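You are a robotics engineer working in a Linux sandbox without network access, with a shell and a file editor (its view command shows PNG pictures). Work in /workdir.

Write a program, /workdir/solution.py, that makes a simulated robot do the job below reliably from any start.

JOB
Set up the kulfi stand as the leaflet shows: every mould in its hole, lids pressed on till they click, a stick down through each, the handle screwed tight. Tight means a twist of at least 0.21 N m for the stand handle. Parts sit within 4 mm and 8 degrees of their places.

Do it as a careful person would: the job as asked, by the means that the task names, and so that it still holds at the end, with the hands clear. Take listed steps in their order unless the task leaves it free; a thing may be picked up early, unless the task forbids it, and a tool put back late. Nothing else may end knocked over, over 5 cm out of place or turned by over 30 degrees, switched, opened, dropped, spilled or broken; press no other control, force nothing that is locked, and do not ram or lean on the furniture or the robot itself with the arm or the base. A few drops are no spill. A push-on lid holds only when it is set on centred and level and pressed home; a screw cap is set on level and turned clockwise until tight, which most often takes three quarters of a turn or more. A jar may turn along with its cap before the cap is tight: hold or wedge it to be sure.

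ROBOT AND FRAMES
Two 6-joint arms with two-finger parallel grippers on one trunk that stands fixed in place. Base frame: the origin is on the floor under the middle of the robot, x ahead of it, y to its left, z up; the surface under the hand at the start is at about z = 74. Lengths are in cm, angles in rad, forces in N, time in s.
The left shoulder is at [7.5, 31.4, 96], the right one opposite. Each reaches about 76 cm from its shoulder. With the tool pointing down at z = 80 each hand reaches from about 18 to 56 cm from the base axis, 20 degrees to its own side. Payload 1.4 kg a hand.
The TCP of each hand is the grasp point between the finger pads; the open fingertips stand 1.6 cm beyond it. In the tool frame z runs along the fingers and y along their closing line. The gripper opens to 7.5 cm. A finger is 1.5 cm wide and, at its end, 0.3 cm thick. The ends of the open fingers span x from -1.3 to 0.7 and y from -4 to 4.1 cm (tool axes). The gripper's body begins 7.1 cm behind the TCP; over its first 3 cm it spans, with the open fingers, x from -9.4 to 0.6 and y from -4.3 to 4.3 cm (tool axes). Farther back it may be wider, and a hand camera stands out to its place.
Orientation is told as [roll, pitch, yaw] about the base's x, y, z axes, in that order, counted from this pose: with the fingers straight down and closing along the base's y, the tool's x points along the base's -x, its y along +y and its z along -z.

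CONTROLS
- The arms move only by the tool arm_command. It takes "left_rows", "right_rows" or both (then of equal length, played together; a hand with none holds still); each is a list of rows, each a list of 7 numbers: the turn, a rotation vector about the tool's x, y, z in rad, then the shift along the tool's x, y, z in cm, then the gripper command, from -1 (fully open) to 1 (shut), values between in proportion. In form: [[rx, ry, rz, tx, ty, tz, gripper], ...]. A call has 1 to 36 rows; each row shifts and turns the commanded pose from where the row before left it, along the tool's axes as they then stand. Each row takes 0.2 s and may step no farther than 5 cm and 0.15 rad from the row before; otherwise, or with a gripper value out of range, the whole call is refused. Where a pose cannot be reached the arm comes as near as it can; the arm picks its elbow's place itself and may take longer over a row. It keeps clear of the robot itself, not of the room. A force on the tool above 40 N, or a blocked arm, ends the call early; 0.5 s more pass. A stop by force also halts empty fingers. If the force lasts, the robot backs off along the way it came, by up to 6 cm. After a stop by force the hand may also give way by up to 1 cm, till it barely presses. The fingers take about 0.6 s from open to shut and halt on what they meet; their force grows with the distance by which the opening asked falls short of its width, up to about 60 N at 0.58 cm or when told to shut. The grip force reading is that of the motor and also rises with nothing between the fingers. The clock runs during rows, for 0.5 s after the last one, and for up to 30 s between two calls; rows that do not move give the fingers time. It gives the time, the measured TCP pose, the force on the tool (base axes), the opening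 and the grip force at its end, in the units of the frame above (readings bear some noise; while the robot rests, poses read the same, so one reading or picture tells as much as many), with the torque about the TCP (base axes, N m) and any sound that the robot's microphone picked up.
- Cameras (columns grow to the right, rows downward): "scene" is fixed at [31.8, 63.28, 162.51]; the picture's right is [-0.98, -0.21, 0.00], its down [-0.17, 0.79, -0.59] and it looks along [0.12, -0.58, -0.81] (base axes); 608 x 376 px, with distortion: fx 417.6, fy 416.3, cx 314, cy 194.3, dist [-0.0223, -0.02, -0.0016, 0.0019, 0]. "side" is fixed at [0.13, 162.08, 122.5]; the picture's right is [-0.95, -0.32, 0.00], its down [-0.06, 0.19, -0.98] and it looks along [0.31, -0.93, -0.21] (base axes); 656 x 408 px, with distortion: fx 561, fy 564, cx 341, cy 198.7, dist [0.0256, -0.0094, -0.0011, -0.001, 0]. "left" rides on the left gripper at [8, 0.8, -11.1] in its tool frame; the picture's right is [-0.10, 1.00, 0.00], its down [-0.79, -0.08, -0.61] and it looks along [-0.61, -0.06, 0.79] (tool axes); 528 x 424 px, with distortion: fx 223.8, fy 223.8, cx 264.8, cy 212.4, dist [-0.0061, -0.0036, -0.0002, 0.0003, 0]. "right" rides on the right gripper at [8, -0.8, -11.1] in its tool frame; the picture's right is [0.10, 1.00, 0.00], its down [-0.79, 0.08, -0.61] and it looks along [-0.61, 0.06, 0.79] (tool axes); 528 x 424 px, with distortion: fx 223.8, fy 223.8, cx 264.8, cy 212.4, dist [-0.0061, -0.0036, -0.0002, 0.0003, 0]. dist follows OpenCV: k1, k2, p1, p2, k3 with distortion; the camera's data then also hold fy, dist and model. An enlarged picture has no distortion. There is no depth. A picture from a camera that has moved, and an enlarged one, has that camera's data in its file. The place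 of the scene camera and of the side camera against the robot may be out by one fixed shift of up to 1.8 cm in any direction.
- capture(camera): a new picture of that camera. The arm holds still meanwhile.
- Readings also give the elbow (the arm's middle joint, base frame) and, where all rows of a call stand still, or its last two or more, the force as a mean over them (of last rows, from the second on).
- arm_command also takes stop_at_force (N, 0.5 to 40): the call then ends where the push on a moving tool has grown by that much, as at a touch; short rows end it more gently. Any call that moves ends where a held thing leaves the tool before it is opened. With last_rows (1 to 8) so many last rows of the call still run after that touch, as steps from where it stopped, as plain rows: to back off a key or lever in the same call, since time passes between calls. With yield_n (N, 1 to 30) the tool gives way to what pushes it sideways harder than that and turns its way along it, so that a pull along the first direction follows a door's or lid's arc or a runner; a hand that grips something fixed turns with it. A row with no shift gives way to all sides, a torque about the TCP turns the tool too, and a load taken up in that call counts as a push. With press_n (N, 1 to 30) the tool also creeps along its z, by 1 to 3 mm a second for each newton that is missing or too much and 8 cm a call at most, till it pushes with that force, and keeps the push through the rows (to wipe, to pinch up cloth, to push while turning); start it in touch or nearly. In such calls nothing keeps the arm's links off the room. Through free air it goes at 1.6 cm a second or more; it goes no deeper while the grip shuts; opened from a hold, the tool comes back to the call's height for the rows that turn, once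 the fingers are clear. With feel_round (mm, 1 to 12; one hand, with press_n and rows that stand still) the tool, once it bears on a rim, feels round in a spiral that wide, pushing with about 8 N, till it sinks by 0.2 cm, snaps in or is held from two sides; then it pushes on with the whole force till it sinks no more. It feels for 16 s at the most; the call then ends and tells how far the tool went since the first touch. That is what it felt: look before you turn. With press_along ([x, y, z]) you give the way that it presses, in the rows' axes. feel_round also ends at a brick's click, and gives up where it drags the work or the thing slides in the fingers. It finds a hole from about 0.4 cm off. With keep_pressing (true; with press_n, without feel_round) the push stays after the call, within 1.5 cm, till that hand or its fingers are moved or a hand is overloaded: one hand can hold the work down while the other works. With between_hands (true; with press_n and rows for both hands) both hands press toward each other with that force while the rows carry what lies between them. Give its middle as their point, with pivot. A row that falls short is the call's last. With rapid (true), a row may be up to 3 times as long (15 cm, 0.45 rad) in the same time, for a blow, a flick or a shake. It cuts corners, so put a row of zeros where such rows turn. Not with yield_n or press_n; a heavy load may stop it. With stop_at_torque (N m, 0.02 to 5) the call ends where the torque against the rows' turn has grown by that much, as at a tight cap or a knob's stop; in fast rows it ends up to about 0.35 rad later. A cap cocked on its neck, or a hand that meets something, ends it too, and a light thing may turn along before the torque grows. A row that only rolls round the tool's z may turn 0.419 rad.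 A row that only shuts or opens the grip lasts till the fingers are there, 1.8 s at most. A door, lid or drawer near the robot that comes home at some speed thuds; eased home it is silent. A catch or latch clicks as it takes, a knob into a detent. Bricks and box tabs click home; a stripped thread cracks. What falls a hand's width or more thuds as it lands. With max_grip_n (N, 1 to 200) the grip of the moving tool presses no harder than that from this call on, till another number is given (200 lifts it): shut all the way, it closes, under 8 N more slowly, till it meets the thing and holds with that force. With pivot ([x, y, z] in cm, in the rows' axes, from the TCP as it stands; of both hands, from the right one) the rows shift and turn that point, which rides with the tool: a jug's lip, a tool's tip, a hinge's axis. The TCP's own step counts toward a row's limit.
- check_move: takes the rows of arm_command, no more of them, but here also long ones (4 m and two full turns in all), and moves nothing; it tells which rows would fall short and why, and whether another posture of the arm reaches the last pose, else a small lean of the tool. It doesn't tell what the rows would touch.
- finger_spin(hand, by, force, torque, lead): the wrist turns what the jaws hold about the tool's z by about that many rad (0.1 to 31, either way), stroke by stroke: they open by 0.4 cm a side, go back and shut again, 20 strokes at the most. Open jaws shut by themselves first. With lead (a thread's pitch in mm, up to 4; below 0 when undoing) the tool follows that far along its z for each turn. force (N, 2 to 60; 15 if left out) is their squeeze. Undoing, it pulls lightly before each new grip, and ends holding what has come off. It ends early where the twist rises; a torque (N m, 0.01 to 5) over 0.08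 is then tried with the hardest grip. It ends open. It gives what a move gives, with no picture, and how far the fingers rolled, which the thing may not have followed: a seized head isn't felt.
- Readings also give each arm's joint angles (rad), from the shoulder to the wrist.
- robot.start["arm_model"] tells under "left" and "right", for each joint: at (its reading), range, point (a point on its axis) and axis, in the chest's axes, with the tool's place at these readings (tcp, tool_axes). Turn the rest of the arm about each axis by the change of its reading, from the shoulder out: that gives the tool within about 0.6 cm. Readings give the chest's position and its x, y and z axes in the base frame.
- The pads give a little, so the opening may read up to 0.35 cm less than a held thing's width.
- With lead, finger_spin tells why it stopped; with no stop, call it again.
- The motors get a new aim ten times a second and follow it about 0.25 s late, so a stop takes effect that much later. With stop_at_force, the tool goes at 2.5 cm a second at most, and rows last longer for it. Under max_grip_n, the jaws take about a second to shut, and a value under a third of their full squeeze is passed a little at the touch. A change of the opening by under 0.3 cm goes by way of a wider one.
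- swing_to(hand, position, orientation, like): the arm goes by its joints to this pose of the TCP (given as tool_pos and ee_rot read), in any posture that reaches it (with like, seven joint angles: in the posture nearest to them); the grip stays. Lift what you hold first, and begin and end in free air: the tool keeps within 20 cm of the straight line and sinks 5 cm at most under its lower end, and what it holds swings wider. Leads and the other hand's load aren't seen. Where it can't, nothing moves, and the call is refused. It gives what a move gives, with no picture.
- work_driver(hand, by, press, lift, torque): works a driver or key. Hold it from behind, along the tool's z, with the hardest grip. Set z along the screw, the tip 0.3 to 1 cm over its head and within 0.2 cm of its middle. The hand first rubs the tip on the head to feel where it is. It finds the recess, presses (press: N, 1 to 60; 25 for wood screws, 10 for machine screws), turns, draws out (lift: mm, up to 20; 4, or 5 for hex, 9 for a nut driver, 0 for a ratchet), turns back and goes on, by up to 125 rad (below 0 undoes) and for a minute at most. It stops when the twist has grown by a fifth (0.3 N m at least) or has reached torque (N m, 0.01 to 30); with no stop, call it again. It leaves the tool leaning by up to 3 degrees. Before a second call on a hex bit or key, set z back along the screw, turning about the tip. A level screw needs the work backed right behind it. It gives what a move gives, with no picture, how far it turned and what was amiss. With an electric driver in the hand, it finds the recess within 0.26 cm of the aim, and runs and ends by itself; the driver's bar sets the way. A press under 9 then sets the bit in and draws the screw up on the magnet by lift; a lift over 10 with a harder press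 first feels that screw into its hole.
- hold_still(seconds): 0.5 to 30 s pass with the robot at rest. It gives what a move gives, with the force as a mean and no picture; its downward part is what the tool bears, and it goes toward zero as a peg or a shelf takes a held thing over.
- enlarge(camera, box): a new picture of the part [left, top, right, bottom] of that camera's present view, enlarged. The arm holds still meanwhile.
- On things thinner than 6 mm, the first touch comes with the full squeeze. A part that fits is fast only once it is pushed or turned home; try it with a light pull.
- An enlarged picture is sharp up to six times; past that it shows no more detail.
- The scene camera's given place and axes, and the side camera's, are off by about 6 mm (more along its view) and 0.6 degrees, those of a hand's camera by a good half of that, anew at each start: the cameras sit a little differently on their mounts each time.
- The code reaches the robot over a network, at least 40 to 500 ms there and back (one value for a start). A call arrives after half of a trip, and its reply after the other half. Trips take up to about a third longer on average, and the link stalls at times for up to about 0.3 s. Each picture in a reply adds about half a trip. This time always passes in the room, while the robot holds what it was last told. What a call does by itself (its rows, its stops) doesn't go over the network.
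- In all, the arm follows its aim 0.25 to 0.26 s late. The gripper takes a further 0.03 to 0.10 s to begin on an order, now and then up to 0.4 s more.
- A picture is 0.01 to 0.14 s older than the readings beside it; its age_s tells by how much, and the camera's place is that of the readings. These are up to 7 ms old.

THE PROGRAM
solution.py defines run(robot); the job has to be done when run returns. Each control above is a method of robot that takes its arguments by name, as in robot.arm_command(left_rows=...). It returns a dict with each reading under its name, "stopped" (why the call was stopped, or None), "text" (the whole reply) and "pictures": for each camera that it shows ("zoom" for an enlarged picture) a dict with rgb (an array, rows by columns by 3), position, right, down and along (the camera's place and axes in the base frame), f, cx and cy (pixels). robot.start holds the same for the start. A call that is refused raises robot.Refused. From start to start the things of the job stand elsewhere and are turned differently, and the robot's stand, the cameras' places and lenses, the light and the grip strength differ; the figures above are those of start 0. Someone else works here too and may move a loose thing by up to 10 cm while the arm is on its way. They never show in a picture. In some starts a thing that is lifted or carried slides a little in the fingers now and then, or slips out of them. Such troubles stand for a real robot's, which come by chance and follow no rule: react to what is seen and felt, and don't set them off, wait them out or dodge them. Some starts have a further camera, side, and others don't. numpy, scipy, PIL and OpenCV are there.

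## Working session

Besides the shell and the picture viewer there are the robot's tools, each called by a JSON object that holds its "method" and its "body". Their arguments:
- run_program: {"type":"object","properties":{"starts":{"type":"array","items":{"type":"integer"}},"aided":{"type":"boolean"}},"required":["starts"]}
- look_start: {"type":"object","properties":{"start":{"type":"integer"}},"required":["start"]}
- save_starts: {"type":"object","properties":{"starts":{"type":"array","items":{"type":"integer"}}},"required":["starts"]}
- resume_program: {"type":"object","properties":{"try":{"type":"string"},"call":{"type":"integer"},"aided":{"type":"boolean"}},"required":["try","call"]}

Start 0 reads:
time: 0.0
left_tool_pos: [22.85, 49.96, 97.71]
left_ee_rot: [0.01, 0.004, -0.002]
left_contact_force: [-0.7, 0.2, -0.2]
left_ft_torque: [0.01, -0.01, 0.01]
left_gripper_width: 7.49
left_grip_force: 0.1
left_joint angles: [-0.749, 0.068, 0.0, 1.766, 1.302, 1.581, -0.75]
left_elbow: [8.81, 32.59, 122.29]
right_tool_pos: [28.82, -42.26, 97.54]
right_ee_rot: [-0.012, 0.0, -0.002]
right_contact_force: [-1.0, -0.6, 0.4]
right_ft_torque: [0.01, 0.04, 0.0]
right_gripper_width: 7.49
right_grip_force: 0.0
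right_joint angles: [-0.417, 0.096, 0.0, 1.745, 1.297, 1.583, -0.415]
right_elbow: [10.1, -31.81, 122.31]
chest position: [-0.01, -0.01, 96.0]
chest axes: [[1.0, 0.0, 0.0], [0.0, 1.0, 0.0], [0.0, 0.0, 1.0]]
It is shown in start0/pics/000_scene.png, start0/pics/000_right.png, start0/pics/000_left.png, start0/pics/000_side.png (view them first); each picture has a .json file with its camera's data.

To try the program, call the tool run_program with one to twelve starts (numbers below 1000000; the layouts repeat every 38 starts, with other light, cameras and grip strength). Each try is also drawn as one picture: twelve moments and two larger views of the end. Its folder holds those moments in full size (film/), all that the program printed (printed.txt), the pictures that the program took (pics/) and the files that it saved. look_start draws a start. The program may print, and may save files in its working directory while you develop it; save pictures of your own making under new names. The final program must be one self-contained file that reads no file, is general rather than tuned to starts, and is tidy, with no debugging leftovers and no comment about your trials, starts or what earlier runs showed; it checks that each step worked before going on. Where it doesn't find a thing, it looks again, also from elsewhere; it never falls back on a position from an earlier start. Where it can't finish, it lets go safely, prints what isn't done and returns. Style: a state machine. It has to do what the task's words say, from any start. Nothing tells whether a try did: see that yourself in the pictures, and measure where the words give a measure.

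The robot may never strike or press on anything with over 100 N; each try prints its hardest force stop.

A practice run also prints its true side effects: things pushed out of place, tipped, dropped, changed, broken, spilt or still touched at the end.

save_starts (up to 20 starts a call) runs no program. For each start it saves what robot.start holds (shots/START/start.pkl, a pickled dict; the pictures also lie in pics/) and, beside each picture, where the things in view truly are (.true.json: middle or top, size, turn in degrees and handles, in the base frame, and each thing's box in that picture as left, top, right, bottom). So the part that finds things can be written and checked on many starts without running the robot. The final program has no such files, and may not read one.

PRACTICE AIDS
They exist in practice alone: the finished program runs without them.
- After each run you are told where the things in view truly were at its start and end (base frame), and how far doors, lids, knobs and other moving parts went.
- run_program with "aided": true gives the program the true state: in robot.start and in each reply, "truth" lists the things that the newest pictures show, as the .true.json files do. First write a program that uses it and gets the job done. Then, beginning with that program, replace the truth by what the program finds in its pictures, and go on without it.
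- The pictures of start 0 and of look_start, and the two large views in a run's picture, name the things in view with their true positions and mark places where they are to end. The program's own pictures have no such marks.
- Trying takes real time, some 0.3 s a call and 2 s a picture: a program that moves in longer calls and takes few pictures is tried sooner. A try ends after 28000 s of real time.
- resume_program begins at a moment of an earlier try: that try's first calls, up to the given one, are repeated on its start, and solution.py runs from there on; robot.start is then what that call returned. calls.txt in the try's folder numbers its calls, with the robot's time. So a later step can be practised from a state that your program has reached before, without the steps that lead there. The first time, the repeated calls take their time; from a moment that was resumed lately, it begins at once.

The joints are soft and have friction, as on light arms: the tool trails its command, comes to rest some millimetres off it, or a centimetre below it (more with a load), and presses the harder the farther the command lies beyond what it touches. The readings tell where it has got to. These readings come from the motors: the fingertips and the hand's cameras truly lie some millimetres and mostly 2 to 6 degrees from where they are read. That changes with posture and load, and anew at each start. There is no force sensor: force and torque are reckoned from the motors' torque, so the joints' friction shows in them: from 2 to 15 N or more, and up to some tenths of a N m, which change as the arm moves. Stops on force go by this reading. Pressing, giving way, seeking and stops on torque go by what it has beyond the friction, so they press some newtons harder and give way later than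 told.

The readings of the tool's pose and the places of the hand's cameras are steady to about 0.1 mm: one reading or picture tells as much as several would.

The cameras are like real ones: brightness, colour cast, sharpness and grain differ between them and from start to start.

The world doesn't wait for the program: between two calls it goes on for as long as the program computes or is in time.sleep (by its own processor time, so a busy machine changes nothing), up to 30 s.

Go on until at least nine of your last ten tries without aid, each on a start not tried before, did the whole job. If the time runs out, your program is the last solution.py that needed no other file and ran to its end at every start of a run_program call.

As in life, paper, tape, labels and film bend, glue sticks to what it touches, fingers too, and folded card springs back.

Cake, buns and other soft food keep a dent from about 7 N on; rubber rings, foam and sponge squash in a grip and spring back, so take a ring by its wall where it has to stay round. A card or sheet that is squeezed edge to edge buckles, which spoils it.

```bash
cd /workdir; ls -laR . | head -100; nproc; free -g; python3 -c "import numpy, scipy, cv2, PIL; print(numpy.__version__, scipy.__version__, cv2.__version__, PIL.__version__)"; python3 --version
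```

```text
.:
total 16
drwxr-xr-x  4 agent agent 4096 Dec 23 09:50 .
drwxr-xr-x 22 root  root  4096 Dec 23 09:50 ..
drwxr-xr-x  2 agent agent 4096 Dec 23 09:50 pics
drwxr-xr-x  3 agent agent 4096 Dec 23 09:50 start0

./pics:
total 8
drwxr-xr-x 2 agent agent 4096 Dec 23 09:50 .
drwxr-xr-x 4 agent agent 4096 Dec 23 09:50 ..

./start0:
total 12
drwxr-xr-x 3 agent agent 4096 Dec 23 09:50 .
drwxr-xr-x 4 agent agent 4096 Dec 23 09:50 ..
drwxr-xr-x 2 agent agent 4096 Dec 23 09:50 pics

./start0/pics:
total 1312
drwxr-xr-x 2 agent agent   4096 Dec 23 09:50 .
drwxr-xr-x 3 agent agent   4096 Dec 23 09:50 ..
-rw-r--r-- 1 agent agent    275 Jan  1  1970 000_left.json
-rw-r--r-- 1 agent agent 302929 Jan  1  1970 000_left.png
-rw-r--r-- 1 agent agent    277 Jan  1  1970 000_right.json
-rw-r--r-- 1 agent agent 334253 Jan  1  1970 000_right.png
-rw-r--r-- 1 agent agent    274 Jan  1  1970 000_scene.json
-rw-r--r-- 1 agent agent 321789 Jan  1  1970 000_scene.png
-rw-r--r-- 1 agent agent    274 Jan  1  1970 000_side.json
-rw-r--r-- 1 agent agent 353447 Jan  1  1970 000_side.png
2
               total        used        free      shared  buff/cache   available
Mem:               3           0           3           0           0           3
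Swap:              0           0           0
2.3.5 1.16.1 4.12.0 12.3.0
Python 3.13.15
```

View /workdir/start0/pics/000_scene.png

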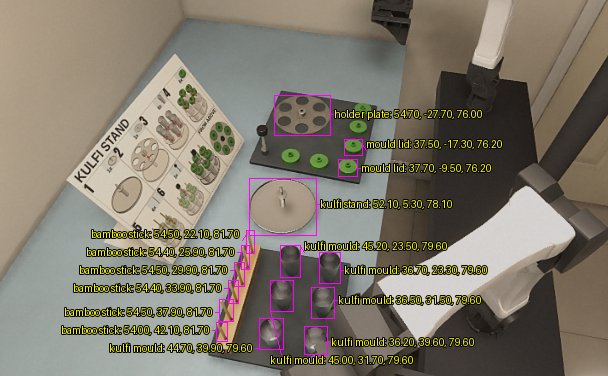

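View /workdir/start0/pics/000_right.png

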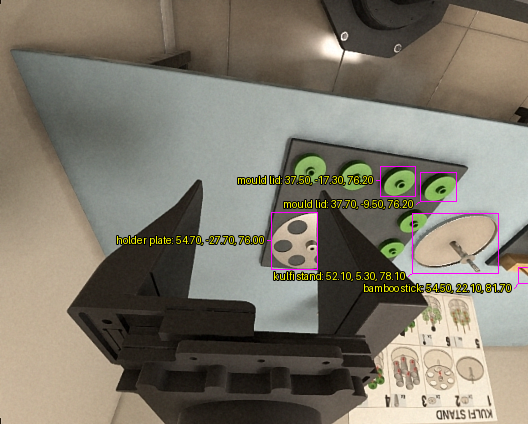

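View /workdir/start0/pics/000_left.png

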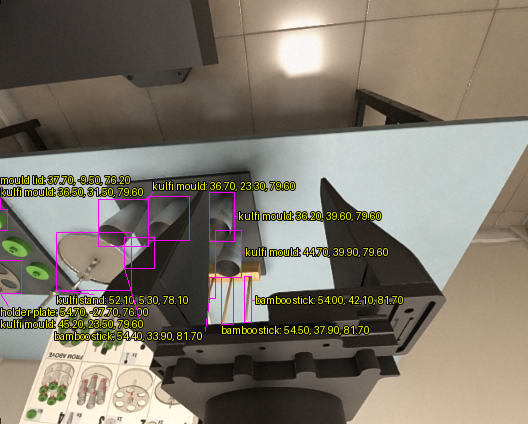

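View /workdir/start0/pics/000_side.png

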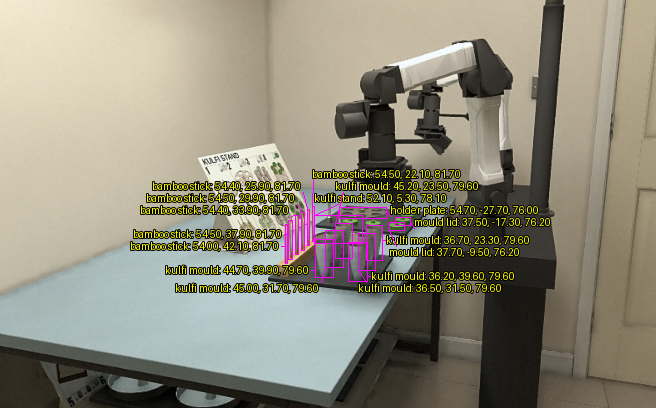

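{"method": "save_starts", "body": {"starts": [0,1,2,3,4,5,6,7,8,9,10,11,12,13,14,15,16,17,18,19]}}

```text
shots/0: start.pkl, pics/000_scene.true.json, pics/000_right.true.json, pics/000_left.true.json, pics/000_side.true.json
shots/1: start.pkl, pics/000_scene.true.json, pics/000_right.true.json, pics/000_left.true.json, pics/000_side.true.json
shots/2: start.pkl, pics/000_scene.true.json, pics/000_right.true.json, pics/000_left.true.json, pics/000_side.true.json
shots/3: start.pkl, pics/000_scene.true.json, pics/000_right.true.json, pics/000_left.true.json, pics/000_side.true.json
shots/4: start.pkl, pics/000_scene.true.json, pics/000_right.true.json, pics/000_left.true.json, pics/000_side.true.json
shots/5: start.pkl, pics/000_scene.true.json, pics/000_right.true.json, pics/000_left.true.json, pics/000_side.true.json
shots/6: start.pkl, pics/000_scene.true.json, pics/000_right.true.json, pics/000_left.true.json, pics/000_side.true.json
shots/7: start.pkl, pics/000_scene.true.json, pics/000_right.true.json, pics/000_left.true.json, pics/000_side.true.json
shots/8: start.pkl, pics/000_scene.true.json, pics/000_right.true.json, pics/000_left.true.json, pics/000_side.true.json
shots/9: start.pkl, pics/000_scene.true.json, pics/000_right.true.json, pics/000_left.true.json, pics/000_side.true.json
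shots/10: start.pkl, pics/000_scene.true.json, pics/000_right.true.json, pics/000_left.true.json, pics/000_side.true.json
shots/11: start.pkl, pics/000_scene.true.json, pics/000_right.true.json, pics/000_left.true.json, pics/000_side.true.json
shots/12: start.pkl, pics/000_scene.true.json, pics/000_right.true.json, pics/000_left.true.json, pics/000_side.true.json
shots/13: start.pkl, pics/000_scene.true.json, pics/000_right.true.json, pics/000_left.true.json, pics/000_side.true.json
shots/14: start.pkl, pics/000_scene.true.json, pics/000_right.true.json, pics/000_left.true.json, pics/000_side.true.json
shots/15: start.pkl, pics/000_scene.true.json, pics/000_right.true.json, pics/000_left.true.json, pics/000_side.true.json
shots/16: start.pkl, pics/000_scene.true.json, pics/000_right.true.json, pics/000_left.true.json, pics/000_side.true.json
shots/17: start.pkl, pics/000_scene.true.json, pics/000_right.true.json, pics/000_left.true.json, pics/000_side.true.json
shots/18: start.pkl, pics/000_scene.true.json, pics/000_right.true.json, pics/000_left.true.json, pics/000_side.true.json
shots/19: start.pkl, pics/000_scene.true.json, pics/000_right.true.json, pics/000_left.true.json, pics/000_side.true.json
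```

```bash
cd /workdir; cat start0/pics/*.json; ls -R shots | head -40
```

```text
{"position": [14.77, 50.64, 108.9], "right": [0.1009, 0.9949, 0.011], "down": [0.7895, -0.0868, 0.6075], "along": [0.6053, -0.0526, -0.7942], "f": 223.8, "cx": 264.8, "cy": 212.4, "fy": 223.8, "dist": [-0.0061, -0.0036, -0.0002, 0.0003, 0], "model": "radial", "age_s": 0.027}{"position": [20.77, -42.86, 108.61], "right": [-0.0943, 0.9954, -0.0121], "down": [0.7878, 0.0821, 0.6105], "along": [0.6087, 0.048, -0.7919], "f": 223.8, "cx": 264.8, "cy": 212.4, "fy": 223.8, "dist": [-0.0061, -0.0036, -0.0002, 0.0003, 0], "model": "radial", "age_s": 0.028}{"position": [31.8, 63.28, 162.51], "right": [-0.9785, -0.2062, 0.0], "down": [-0.1664, 0.7896, -0.5906], "along": [0.1218, -0.5779, -0.8069], "f": 417.6, "cx": 314.0, "cy": 194.3, "fy": 416.3, "dist": [-0.0223, -0.02, -0.0016, 0.0019, 0], "model": "radial", "age_s": 0.019}{"position": [0.13, 162.08, 122.5], "right": [-0.9487, -0.3162, 0.0], "down": [-0.0649, 0.1948, -0.9787], "along": [0.3095, -0.9285, -0.2053], "f": 561.0, "cx": 341.0, "cy": 198.7, "fy": 564.0, "dist": [0.0256, -0.0094, -0.0011, -0.001, 0], "model": "radial", "age_s": 0.05}shots:
0
1
10
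11
12
13
14
15
16
17
18
19
2
3
4
5
6
7
8
9

shots/0:
pics
start.pkl

shots/0/pics:
000_left.json
000_left.png
000_left.true.json
000_right.json
000_right.png
000_right.true.json
000_scene.json
000_scene.png
000_scene.true.json
000_side.json
000_side.png
000_side.true.json
```

{"method": "save_starts", "body": {"starts": [20,21,22,23,24,25,26,27,28,29,30,31,32,33,34,35,36,37]}}

```text
shots/20: start.pkl, pics/000_scene.true.json, pics/000_right.true.json, pics/000_left.true.json, pics/000_side.true.json
shots/21: start.pkl, pics/000_scene.true.json, pics/000_right.true.json, pics/000_left.true.json, pics/000_side.true.json
shots/22: start.pkl, pics/000_scene.true.json, pics/000_right.true.json, pics/000_left.true.json, pics/000_side.true.json
shots/23: start.pkl, pics/000_scene.true.json, pics/000_right.true.json, pics/000_left.true.json, pics/000_side.true.json
shots/24: start.pkl, pics/000_scene.true.json, pics/000_right.true.json, pics/000_left.true.json, pics/000_side.true.json
shots/25: start.pkl, pics/000_scene.true.json, pics/000_right.true.json, pics/000_left.true.json, pics/000_side.true.json
shots/26: start.pkl, pics/000_scene.true.json, pics/000_right.true.json, pics/000_left.true.json, pics/000_side.true.json
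shots/27: start.pkl, pics/000_scene.true.json, pics/000_right.true.json, pics/000_left.true.json, pics/000_side.true.json
shots/28: start.pkl, pics/000_scene.true.json, pics/000_right.true.json, pics/000_left.true.json, pics/000_side.true.json
shots/29: start.pkl, pics/000_scene.true.json, pics/000_right.true.json, pics/000_left.true.json, pics/000_side.true.json
shots/30: start.pkl, pics/000_scene.true.json, pics/000_right.true.json, pics/000_left.true.json, pics/000_side.true.json
shots/31: start.pkl, pics/000_scene.true.json, pics/000_right.true.json, pics/000_left.true.json, pics/000_side.true.json
shots/32: start.pkl, pics/000_scene.true.json, pics/000_right.true.json, pics/000_left.true.json, pics/000_side.true.json
shots/33: start.pkl, pics/000_scene.true.json, pics/000_right.true.json, pics/000_left.true.json, pics/000_side.true.json
shots/34: start.pkl, pics/000_scene.true.json, pics/000_right.true.json, pics/000_left.true.json, pics/000_side.true.json
shots/35: start.pkl, pics/000_scene.true.json, pics/000_right.true.json, pics/000_left.true.json, pics/000_side.true.json
shots/36: start.pkl, pics/000_scene.true.json, pics/000_right.true.json, pics/000_left.true.json, pics/000_side.true.json
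shots/37: start.pkl, pics/000_scene.true.json, pics/000_right.true.json, pics/000_left.true.json, pics/000_side.true.json
```

```bash
cd /workdir; cat shots/0/pics/000_scene.true.json; echo; python3 -c "
import pickle
s=pickle.load(open('shots/0/start.pkl','rb'))
for k,v in s.items():
    if k=='pictures':
        for c,p in v.items(): print(c,{a:(b if a!='rgb' else b.shape) for a,b in p.items()})
    else: print(k,repr(v))
"
```

```text
{"time_s": 0.0, "things": [{"name": "kulfi stand", "centre": [52.1, 5.3, 78.1], "size": [17.2, 17.2, 8.2], "yaw": -90.0, "tilt": 0, "foot_top_z": [74.0, 82.2], "box": [249, 178, 316, 235]}, {"name": "holder plate", "centre": [54.7, -27.7, 76.0], "size": [17.2, 17.2, 1.6], "yaw": -78.0, "tilt": 0, "foot_top_z": [75.2, 76.8], "box": [274, 95, 330, 135]}, {"name": "kulfi mould", "centre": [36.2, 39.6, 79.6], "size": [4.4, 4.4, 8.8], "yaw": -89.0, "tilt": 0, "foot_top_z": [75.2, 84.0], "box": [304, 326, 327, 354]}, {"name": "kulfi mould", "centre": [36.5, 31.5, 79.6], "size": [4.4, 4.4, 8.8], "yaw": -89.0, "tilt": 0, "foot_top_z": [75.2, 84.0], "box": [311, 287, 334, 318]}, {"name": "kulfi mould", "centre": [36.7, 23.3, 79.6], "size": [4.4, 4.4, 8.8], "yaw": -89.0, "tilt": 0, "foot_top_z": [75.2, 84.0], "box": [319, 252, 340, 283]}, {"name": "kulfi mould", "centre": [44.7, 39.9, 79.6], "size": [4.4, 4.4, 8.8], "yaw": -89.0, "tilt": 0, "foot_top_z": [75.2, 84.0], "box": [259, 318, 283, 349]}, {"name": "kulfi mould", "centre": [45.0, 31.7, 79.6], "size": [4.4, 4.4, 8.8], "yaw": -89.0, "tilt": 0, "foot_top_z": [75.2, 84.0], "box": [270, 280, 293, 311]}, {"name": "kulfi mould", "centre": [45.2, 23.5, 79.6], "size": [4.4, 4.4, 8.8], "yaw": -89.0, "tilt": 0, "foot_top_z": [75.2, 84.0], "box": [280, 245, 300, 277]}, {"name": "bamboo stick", "centre":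 [54.0, 42.1, 81.7], "size": [0.6, 0.5, 13.0], "yaw": -89.0, "tilt": 2, "foot_top_z": [75.2, 88.2], "box": [216, 322, 227, 341]}, {"name": "bamboo stick", "centre": [54.5, 37.9, 81.7], "size": [0.6, 0.5, 13.0], "yaw": -89.0, "tilt": 2, "foot_top_z": [75.2, 88.2], "box": [219, 299, 233, 321]}, {"name": "bamboo stick", "centre": [54.4, 33.9, 81.7], "size": [0.6, 0.5, 13.0], "yaw": -89.0, "tilt": 0, "foot_top_z": [75.2, 88.2], "box": [228, 280, 238, 303]}, {"name": "bamboo stick", "centre": [54.5, 29.9, 81.7], "size": [0.6, 0.5, 13.0], "yaw": -89.0, "tilt": 0, "foot_top_z": [75.2, 88.2], "box": [234, 262, 244, 286]}, {"name": "bamboo stick", "centre": [54.4, 25.9, 81.7], "size": [0.6, 0.5, 13.0], "yaw": -89.0, "tilt": 2, "foot_top_z": [75.2, 88.2], "box": [241, 245, 249, 269]}, {"name": "bamboo stick", "centre": [54.5, 22.1, 81.7], "size": [0.6, 0.5, 13.0], "yaw": -89.0, "tilt": 2, "foot_top_z": [75.2, 88.2], "box": [246, 230, 254, 253]}, {"name": "mould lid", "centre": [37.7, -9.5, 76.2], "size": [5.0, 5.0, 2.0], "yaw": -92.0, "tilt": 0, "foot_top_z": [75.2, 77.2], "box": [338, 159, 357, 176]}, {"name": "mould lid", "centre": [37.5, -17.3, 76.2], "size": [5.0, 5.0, 2.0], "yaw": -92.0, "tilt": 0, "foot_top_z": [75.2, 77.2], "box": [344, 139, 362, 155]}]}
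stopped None
text 'time: 0.0\nleft_tool_pos: [22.85, 49.96, 97.71]\nleft_ee_rot: [0.01, 0.004, -0.002]\nleft_contact_force: [-0.7, 0.2, -0.2]\nleft_ft_torque: [0.01, -0.01, 0.01]\nleft_gripper_width: 7.49\nleft_grip_force: 0.1\nleft_joint angles: [-0.749, 0.068, 0.0, 1.766, 1.302, 1.581, -0.75]\nleft_elbow: [8.81, 32.59, 122.29]\nright_tool_pos: [28.82, -42.26, 97.54]\nright_ee_rot: [-0.012, 0.0, -0.002]\nright_contact_force: [-1.0, -0.6, 0.4]\nright_ft_torque: [0.01, 0.04, 0.0]\nright_gripper_width: 7.49\nright_grip_force: 0.0\nright_joint angles: [-0.417, 0.096, 0.0, 1.745, 1.297, 1.583, -0.415]\nright_elbow: [10.1, -31.81, 122.31]\nchest position: [-0.01, -0.01, 96.0]\nchest axes: [[1.0, 0.0, 0.0], [0.0, 1.0, 0.0], [0.0, 0.0, 1.0]]'
time 0.0
left_tool_pos [22.85, 49.96, 97.71]
left_ee_rot [0.01, 0.004, -0.002]
left_contact_force [-0.7, 0.2, -0.2]
left_ft_torque [0.01, -0.01, 0.01]
left_gripper_width 7.49
left_grip_force 0.1
left_joint angles [-0.749, 0.068, 0.0, 1.766, 1.302, 1.581, -0.75]
left_elbow [8.81, 32.59, 122.29]
right_tool_pos [28.82, -42.26, 97.54]
right_ee_rot [-0.012, 0.0, -0.002]
right_contact_force [-1.0, -0.6, 0.4]
right_ft_torque [0.01, 0.04, 0.0]
right_gripper_width 7.49
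right_grip_force 0.0
right_joint angles [-0.417, 0.096, 0.0, 1.745, 1.297, 1.583, -0.415]
right_elbow [10.1, -31.81, 122.31]
chest position [-0.01, -0.01, 96.0]
chest axes [[1.0, 0.0, 0.0], [0.0, 1.0, 0.0], [0.0, 0.0, 1.0]]
scene {'position': array([ 31.8 ,  63.28, 162.51]), 'right': array([-0.9785, -0.2062,  0.    ]), 'down': array([-0.1664,  0.7896, -0.5906]), 'along': array([ 0.1218, -0.5779, -0.8069]), 'f': 417.6, 'cx': 314.0, 'cy': 194.3, 'fy': 416.3, 'dist': array([-0.0223, -0.02  , -0.0016,  0.0019,  0.    ]), 'model': 'radial', 'age_s': 0.019, 'rgb': (376, 608, 3)}
right {'position': array([ 20.77, -42.86, 108.61]), 'right': array([-0.0943,  0.9954, -0.0121]), 'down': array([0.7878, 0.0821, 0.6105]), 'along': array([ 0.6087,  0.048 , -0.7919]), 'f': 223.8, 'cx': 264.8, 'cy': 212.4, 'fy': 223.8, 'dist': array([-0.0061, -0.0036, -0.0002,  0.0003,  0.    ]), 'model': 'radial', 'age_s': 0.028, 'rgb': (424, 528, 3)}
left {'position': array([ 14.77,  50.64, 108.9 ]), 'right': array([0.1009, 0.9949, 0.011 ]), 'down': array([ 0.7895, -0.0868,  0.6075]), 'along': array([ 0.6053, -0.0526, -0.7942]), 'f': 223.8, 'cx': 264.8, 'cy': 212.4, 'fy': 223.8, 'dist': array([-0.0061, -0.0036, -0.0002,  0.0003,  0.    ]), 'model': 'radial', 'age_s': 0.027, 'rgb': (424, 528, 3)}
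side {'position': array([1.3000e-01, 1.6208e+02, 1.2250e+02]), 'right': array([-0.9487, -0.3162,  0.    ]), 'down': array([-0.0649,  0.1948, -0.9787]), 'along': array([ 0.3095, -0.9285, -0.2053]), 'f': 561.0, 'cx': 341.0, 'cy': 198.7, 'fy': 564.0, 'dist': array([ 0.0256, -0.0094, -0.0011, -0.001 ,  0.    ]), 'model': 'radial', 'age_s': 0.05, 'rgb': (408, 656, 3)}
arm_model {'left': {'at': [-0.74805, 0.06894, 0.0, 1.76662, 1.30149, 1.58162, -0.75032], 'range': [[-2.58309, 3.01942], [-1.53589, 2.05949], [0.0, 0.0], [0.03491, 3.05433], [-1.53589, 1.53589], [0.03491, 3.10669], [-2.05949, 2.05949]], 'point': [[6.0, 30.0, -4.09], [7.47, 31.36, 0.0], [7.47, 31.36, 0.0], [8.8, 32.59, 26.34], [27.28, 49.75, 25.72], [30.2, 52.46, 18.34], [27.29, 49.81, 14.79]], 'axis': [[0.0, 0.0, -1.0], [-0.6802, 0.733, 0.0], [0.0, 0.0, 0.0], [-0.6802, 0.733, 0.0], [-0.6802, 0.733, 0.0], [0.733, 0.6802, 0.0046], [0.0039, -0.011, 0.9999]], 'slides': [False, False, False, False, False, False, False], 'tcp': [22.84, 49.96, 1.71], 'tool_axes': [[-1.0, 0.0022, 0.004], [0.0022, 0.9999, 0.011], [-0.0039, 0.011, -0.9999]]}, 'right': {'at': [-0.41713, 0.09529, 0.0, 1.74463, 1.29661, 1.58266, -0.41539], 'range': [[-2.58309, 3.01942], [-1.53589, 2.05949], [0.0, 0.0], [0.03491, 3.05433], [-1.53589, 1.53589], [0.03491, 3.10669], [-2.05949, 2.05949]], 'point': [[6.0, -30.0, -4.09], [7.83, -30.81, 0.0], [7.83, -30.81, 0.0], [10.12, -31.83, 26.28], [33.17, -42.04, 25.55], [36.82, -43.66, 18.17], [33.21, -42.11, 14.62]], 'axis': [[0.0, 0.0, 1.0], [0.4052, 0.9142, 0.0], [0.0, 0.0, 0.0], [0.4052, 0.9142, 0.0], [0.4052, 0.9142, 0.0], [-0.9142, 0.4052, -0.0052], [-0.0001, -0.013, -0.9999]], 'slides': [False, False, False, False, False, False, False], 'tcp': [28.81, -42.27, 1.53], 'tool_axes': [[-1.0, 0.0019, 0.0001],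 [0.0019, 0.9999, -0.013], [-0.0001, -0.013, -0.9999]]}}
```

```bash
cd /workdir; cat > solution.py <<'E'
def run(robot):
    r = robot.enlarge(camera="scene", box=[55, 45, 255, 275])
    print(r["text"])
    print({k:v for k,v in r["pictures"]["zoom"].items() if k!='rgb'}, r["pictures"]["zoom"]["rgb"].shape)
    for b in ([60,120,160,220],[110,80,210,180],[150,50,250,150],[100,170,200,270],[150,120,250,220],[240,80,390,190],[235,165,335,245],[205,220,355,370],[240,115,290,165],[270,90,340,140]):
        r = robot.enlarge(camera="scene", box=b)
        print({k:v for k,v in r["pictures"]["zoom"].items() if k!='rgb'}, r["pictures"]["zoom"]["rgb"].shape)
    for b in ([190,135,320,255],[270,190,420,300]):
        r = robot.enlarge(camera="side", box=b)
    for b in ([360,280,510,424],[255,130,470,290]):
        r = robot.enlarge(camera="right", box=b)
    for b in ([30,320,200,424],):
        r = robot.enlarge(camera="left", box=b)
E
python3 - <<'E'
from PIL import Image
import glob
for page in range(4):
    im=Image.new('RGB',(608*3,376*4))
    for i in range(12):
        s=page*12+i
        if s>37: break
        im.paste(Image.open(f'shots/{s}/pics/000_scene.png'),((i%3)*608,(i//3)*376))
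    im.save(f'pics/scenes{page}.png')
E
```

```text
(no output)
```

{"method": "run_program", "body": {"starts": [0], "aided": true}}

```text
start 0: the program ran to its end; ended at 1 s after 16 calls; force stops 0; side effects: none; picture: runs/003_start0/film.png
truly, at the start (base frame, cm): kulfi stand middle [52.1, 5.3, 78.1], turned -90.0 degrees; holder plate middle [54.7, -27.7, 76.0], turned -78.0 degrees; kulfi mould middle [36.2, 39.6, 79.6], turned -89.0 degrees; kulfi mould middle [36.5, 31.5, 79.6], turned -89.0 degrees; kulfi mould middle [36.7, 23.3, 79.6], turned -89.0 degrees; kulfi mould middle [44.7, 39.9, 79.6], turned -89.0 degrees; kulfi mould middle [45.0, 31.7, 79.6], turned -89.0 degrees; kulfi mould middle [45.2, 23.5, 79.6], turned -89.0 degrees; bamboo stick middle [54.0, 42.1, 81.7], turned -89.0 degrees; bamboo stick middle [54.5, 37.9, 81.7], turned -89.0 degrees; bamboo stick middle [54.4, 33.9, 81.7], turned -89.0 degrees; bamboo stick middle [54.5, 29.9, 81.7], turned -89.0 degrees; bamboo stick middle [54.4, 25.9, 81.7], turned -89.0 degrees; bamboo stick middle [54.5, 22.1, 81.7], turned -89.0 degrees; mould lid middle [37.7, -9.5, 76.2], turned -92.0 degrees; mould lid middle [37.5, -17.3, 76.2], turned -92.0 degrees
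truly, at the end (base frame, cm): kulfi stand middle [52.1, 5.3, 78.1], turned -90.0 degrees; holder plate middle [54.7, -27.7, 76.0], turned -78.0 degrees; kulfi mould middle [36.2, 39.6, 79.6], turned -89.0 degrees; kulfi mould middle [36.5, 31.5, 79.6], turned -89.0 degrees; kulfi mould middle [36.7, 23.3, 79.6], turned -89.0 degrees; kulfi mould middle [44.7, 39.9, 79.6], turned -89.0 degrees; kulfi mould middle [45.0, 31.7, 79.6], turned -89.0 degrees; kulfi mould middle [45.2, 23.5, 79.6], turned -89.0 degrees; bamboo stick middle [54.0, 42.1, 81.7], turned -89.0 degrees; bamboo stick middle [54.5, 37.9, 81.7], turned -89.0 degrees; bamboo stick middle [54.4, 33.9, 81.7], turned -89.0 degrees; bamboo stick middle [54.5, 29.9, 81.7], turned -89.0 degrees; bamboo stick middle [54.4, 25.9, 81.7], turned -89.0 degrees; bamboo stick middle [54.5, 22.1, 81.7], turned -89.0 degrees; mould lid middle [37.7, -9.5, 76.2], turned -92.0 degrees; mould lid middle [37.5, -17.3, 76.2], turned -92.0 degrees
, 608, 3)
{'position': array([ 31.8 ,  63.28, 162.51]), 'right': array([-0.9785, -0.2062,  0.    ]), 'down': array([-0.1664,  0.7896, -0.5906]), 'along': array([ 0.1218, -0.5779, -0.8069]), 'f': 1550.4, 'cx': 1070.3, 'cy': 279.6, 'age_s': 0.026} (378, 608, 3)
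{'position': array([ 31.8 ,  63.28, 162.51]), 'right': array([-0.9785, -0.2062,  0.    ]), 'down': array([-0.1664,  0.7896, -0.5906]), 'along': array([ 0.1218, -0.5779, -0.8069]), 'f': 1555.7, 'cx': 882.5, 'cy': 430.6, 'age_s': 0.039} (378, 608, 3)
{'position': array([ 31.8 ,  63.28, 162.51]), 'right': array([-0.9785, -0.2062,  0.    ]), 'down': array([-0.1664,  0.7896, -0.5906]), 'along': array([ 0.1218, -0.5779, -0.8069]), 'f': 1557.0, 'cx': 732.0, 'cy': 543.4, 'age_s': 0.019} (378, 608, 3)
{'position': array([ 31.8 ,  63.28, 162.51]), 'right': array([-0.9785, -0.2062,  0.    ]), 'down': array([-0.1664,  0.7896, -0.5906]), 'along': array([ 0.1218, -0.5779, -0.8069]), 'f': 1555.7, 'cx': 920.4, 'cy': 90.8, 'age_s': 0.042} (378, 608, 3)
{'position': array([ 31.8 ,  63.28, 162.51]), 'right': array([-0.9785, -0.2062,  0.    ]), 'down': array([-0.1664,  0.7896, -0.5906]), 'along': array([ 0.1218, -0.5779, -0.8069]), 'f': 1563.6, 'cx': 732.9, 'cy': 280.1, 'age_s': 0.046} (378, 608, 3)
{'position': array([ 31.8 ,  63.28, 162.51]), 'right': array([-0.9785, -0.2062,  0.    ]), 'down': array([-0.1664,  0.7896, -0.5906]), 'along': array([ 0.1218, -0.5779, -0.8069]), 'f': 1426.3, 'cx': 300.8, 'cy': 392.1, 'age_s': 0.025} (378, 608, 3)
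{'position': array([ 31.8 ,  63.28, 162.51]), 'right': array([-0.9785, -0.2062,  0.    ]), 'down': array([-0.1664,  0.7896, -0.5906]), 'along': array([ 0.1218, -0.5779, -0.8069]), 'f': 1961.2, 'cx': 440.6, 'cy': 137.9, 'age_s': 0.039} (378, 608, 3)
{'position': array([ 31.8 ,  63.28, 162.51]), 'right': array([-0.9785, -0.2062,  0.    ]), 'down': array([-0.1664,  0.7896, -0.5906]), 'along': array([ 0.1218, -0.5779, -0.8069]), 'f': 1035.4, 'cx': 389.7, 'cy': -64.0, 'age_s': 0.019} (378, 608, 3)
{'position': array([ 31.8 ,  63.28, 162.51]), 'right': array([-0.9785, -0.2062,  0.    ]), 'down': array([-0.1664,  0.7896, -0.5906]), 'along': array([ 0.1218, -0.5779, -0.8069]), 'f': 3137.9, 'cx': 672.5, 'cy': 598.2, 'age_s': 0.032} (378, 608, 3)
{'position': array([ 31.8 ,  63.28, 162.51]), 'right': array([-0.9785, -0.2062,  0.    ]), 'down': array([-0.1664,  0.7896, -0.5906]), 'along': array([ 0.1218, -0.5779, -0.8069]), 'f': 3137.9, 'cx': 372.3, 'cy': 786.7, 'age_s': 0.045} (378, 608, 3)
```

View /workdir/pics/scenes0.png

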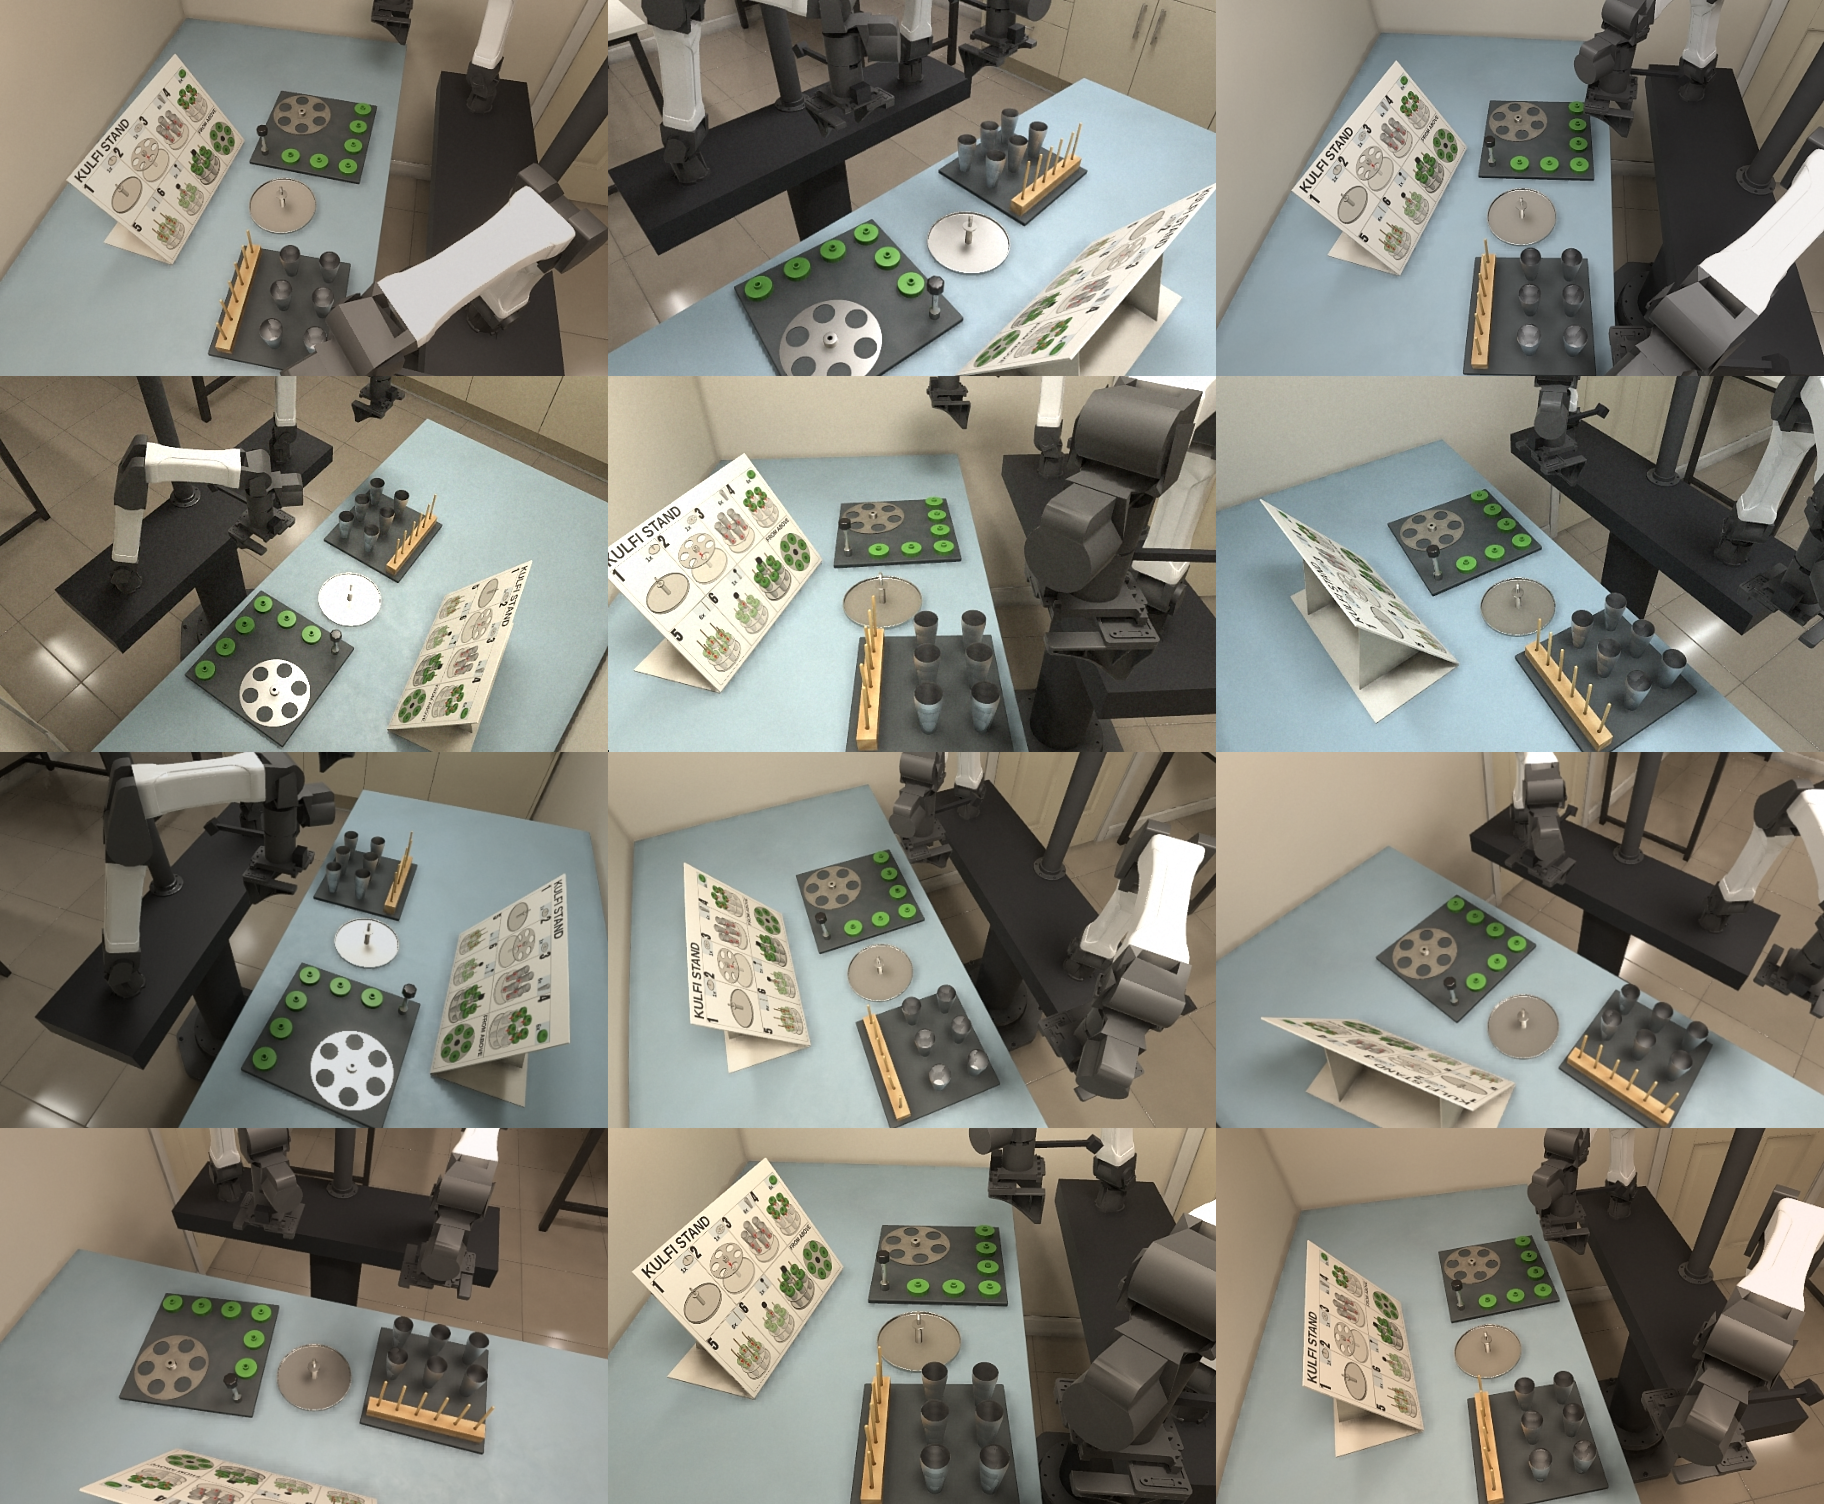

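```bash
cd /workdir; ls -R runs/003_start0 | head -70; cat runs/003_start0/calls.txt; head -c 1500 runs/003_start0/printed.txt
python3 - <<'E'
from PIL import Image
import glob
fs=sorted(glob.glob('runs/003_start0/pics/*zoom*.png'))
print(fs)
for page,(a,b) in enumerate([(0,6),(6,12),(12,18)]):
    im=Image.new('RGB',(660*3,430*2))
    for i,f in enumerate(fs[a:b]):
        im.paste(Image.open(f),((i%3)*660,(i//3)*430))
    im.save(f'pics/z{page}.png')
E
```

```text
runs/003_start0:
calls.txt
film
film.png
pics
printed.txt
solution.py

runs/003_start0/film:
00_0s.png
01_0s.png
02_0s.png
03_0s.png
04_0s.png
05_0s.png
06_1s.png
07_1s.png
08_1s.png
09_1s.png
10_1s.png
11_1s.png

runs/003_start0/pics:
000_left.json
000_left.png
000_right.json
000_right.png
000_scene.json
000_scene.png
000_side.json
000_side.png
001_zoom.json
001_zoom.png
002_zoom.json
002_zoom.png
003_zoom.json
003_zoom.png
004_zoom.json
004_zoom.png
005_zoom.json
005_zoom.png
006_zoom.json
006_zoom.png
007_zoom.json
007_zoom.png
008_zoom.json
008_zoom.png
009_zoom.json
009_zoom.png
010_zoom.json
010_zoom.png
011_zoom.json
011_zoom.png
012_zoom.json
012_zoom.png
013_zoom.json
013_zoom.png
014_zoom.json
014_zoom.png
015_zoom.json
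015_zoom.png
016_zoom.json
016_zoom.png
1 0.1 s enlarge
2 0.1 s enlarge
3 0.2 s enlarge
4 0.3 s enlarge
5 0.4 s enlarge
6 0.5 s enlarge
7 0.5 s enlarge
8 0.6 s enlarge
9 0.7 s enlarge
10 0.8 s enlarge
11 0.9 s enlarge
12 0.9 s enlarge
13 1.0 s enlarge
14 1.1 s enlarge
15 1.2 s enlarge
16 1.2 s enlarge
1.61 times; it has an f, cx and cy of its own
{'position': array([ 31.8 ,  63.28, 162.51]), 'right': array([-0.9785, -0.2062,  0.    ]), 'down': array([-0.1664,  0.7896, -0.5906]), 'along': array([ 0.1218, -0.5779, -0.8069]), 'f': 671.2, 'cx': 524.5, 'cy': 244.7, 'age_s': 0.046} (378, 608, 3)
{'position': array([ 31.8 ,  63.28, 162.51]), 'right': array([-0.9785, -0.2062,  0.    ]), 'down': array([-0.1664,  0.7896, -0.5906]), 'along': array([ 0.1218, -0.5779, -0.8069]), 'f': 1550.4, 'cx': 1070.3, 'cy': 279.6, 'age_s': 0.026} (378, 608, 3)
{'position': array([ 31.8 ,  63.28, 162.51]), 'right': array([-0.9785, -0.2062,  0.    ]), 'down': array([-0.1664,  0.7896, -0.5906]), 'along': array([ 0.1218, -0.5779, -0.8069]), 'f': 1555.7, 'cx': 882.5, 'cy': 430.6, 'age_s': 0.039} (378, 608, 3)
{'position': array([ 31.8 ,  63.28, 162.51]), 'right': array([-0.9785, -0.2062,  0.    ]), 'down': array([-0.1664,  0.7896, -0.5906]), 'along': array([ 0.1218, -0.5779, -0.8069]), 'f': 1557.0, 'cx': 732.0, 'cy': 543.4, 'age_s': 0.019} (378, 608, 3)
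{'position': array([ 31.8 ,  63.28, 162.51]), 'right': array([-0.9785, -0.2062,  0.    ]), 'down': array([-0.1664,  0.7896, -0.5906]), 'along': array([ 0.1218, -0.5779, -0.8069]), 'f': 1555.7, 'cx': 920.4, 'cy': 90.8, 'age_s': 0.042} (378, 608, 3)
{'position': array([ 31.8 ,  63.28, 162.51]), 'right': array([-0.9785, -0.2062,  0.    ]), 'down': array([-0.1664,  0.7896, -0.5906]), 'along': array([ 0.1218, -0.5779, -0.8069]), 'f': 1563.6, 'cx': 732.9, 'cy'['runs/003_start0/pics/001_zoom.png', 'runs/003_start0/pics/002_zoom.png', 'runs/003_start0/pics/003_zoom.png', 'runs/003_start0/pics/004_zoom.png', 'runs/003_start0/pics/005_zoom.png', 'runs/003_start0/pics/006_zoom.png', 'runs/003_start0/pics/007_zoom.png', 'runs/003_start0/pics/008_zoom.png', 'runs/003_start0/pics/009_zoom.png', 'runs/003_start0/pics/010_zoom.png', 'runs/003_start0/pics/011_zoom.png', 'runs/003_start0/pics/012_zoom.png', 'runs/003_start0/pics/013_zoom.png', 'runs/003_start0/pics/014_zoom.png', 'runs/003_start0/pics/015_zoom.png', 'runs/003_start0/pics/016_zoom.png']
```

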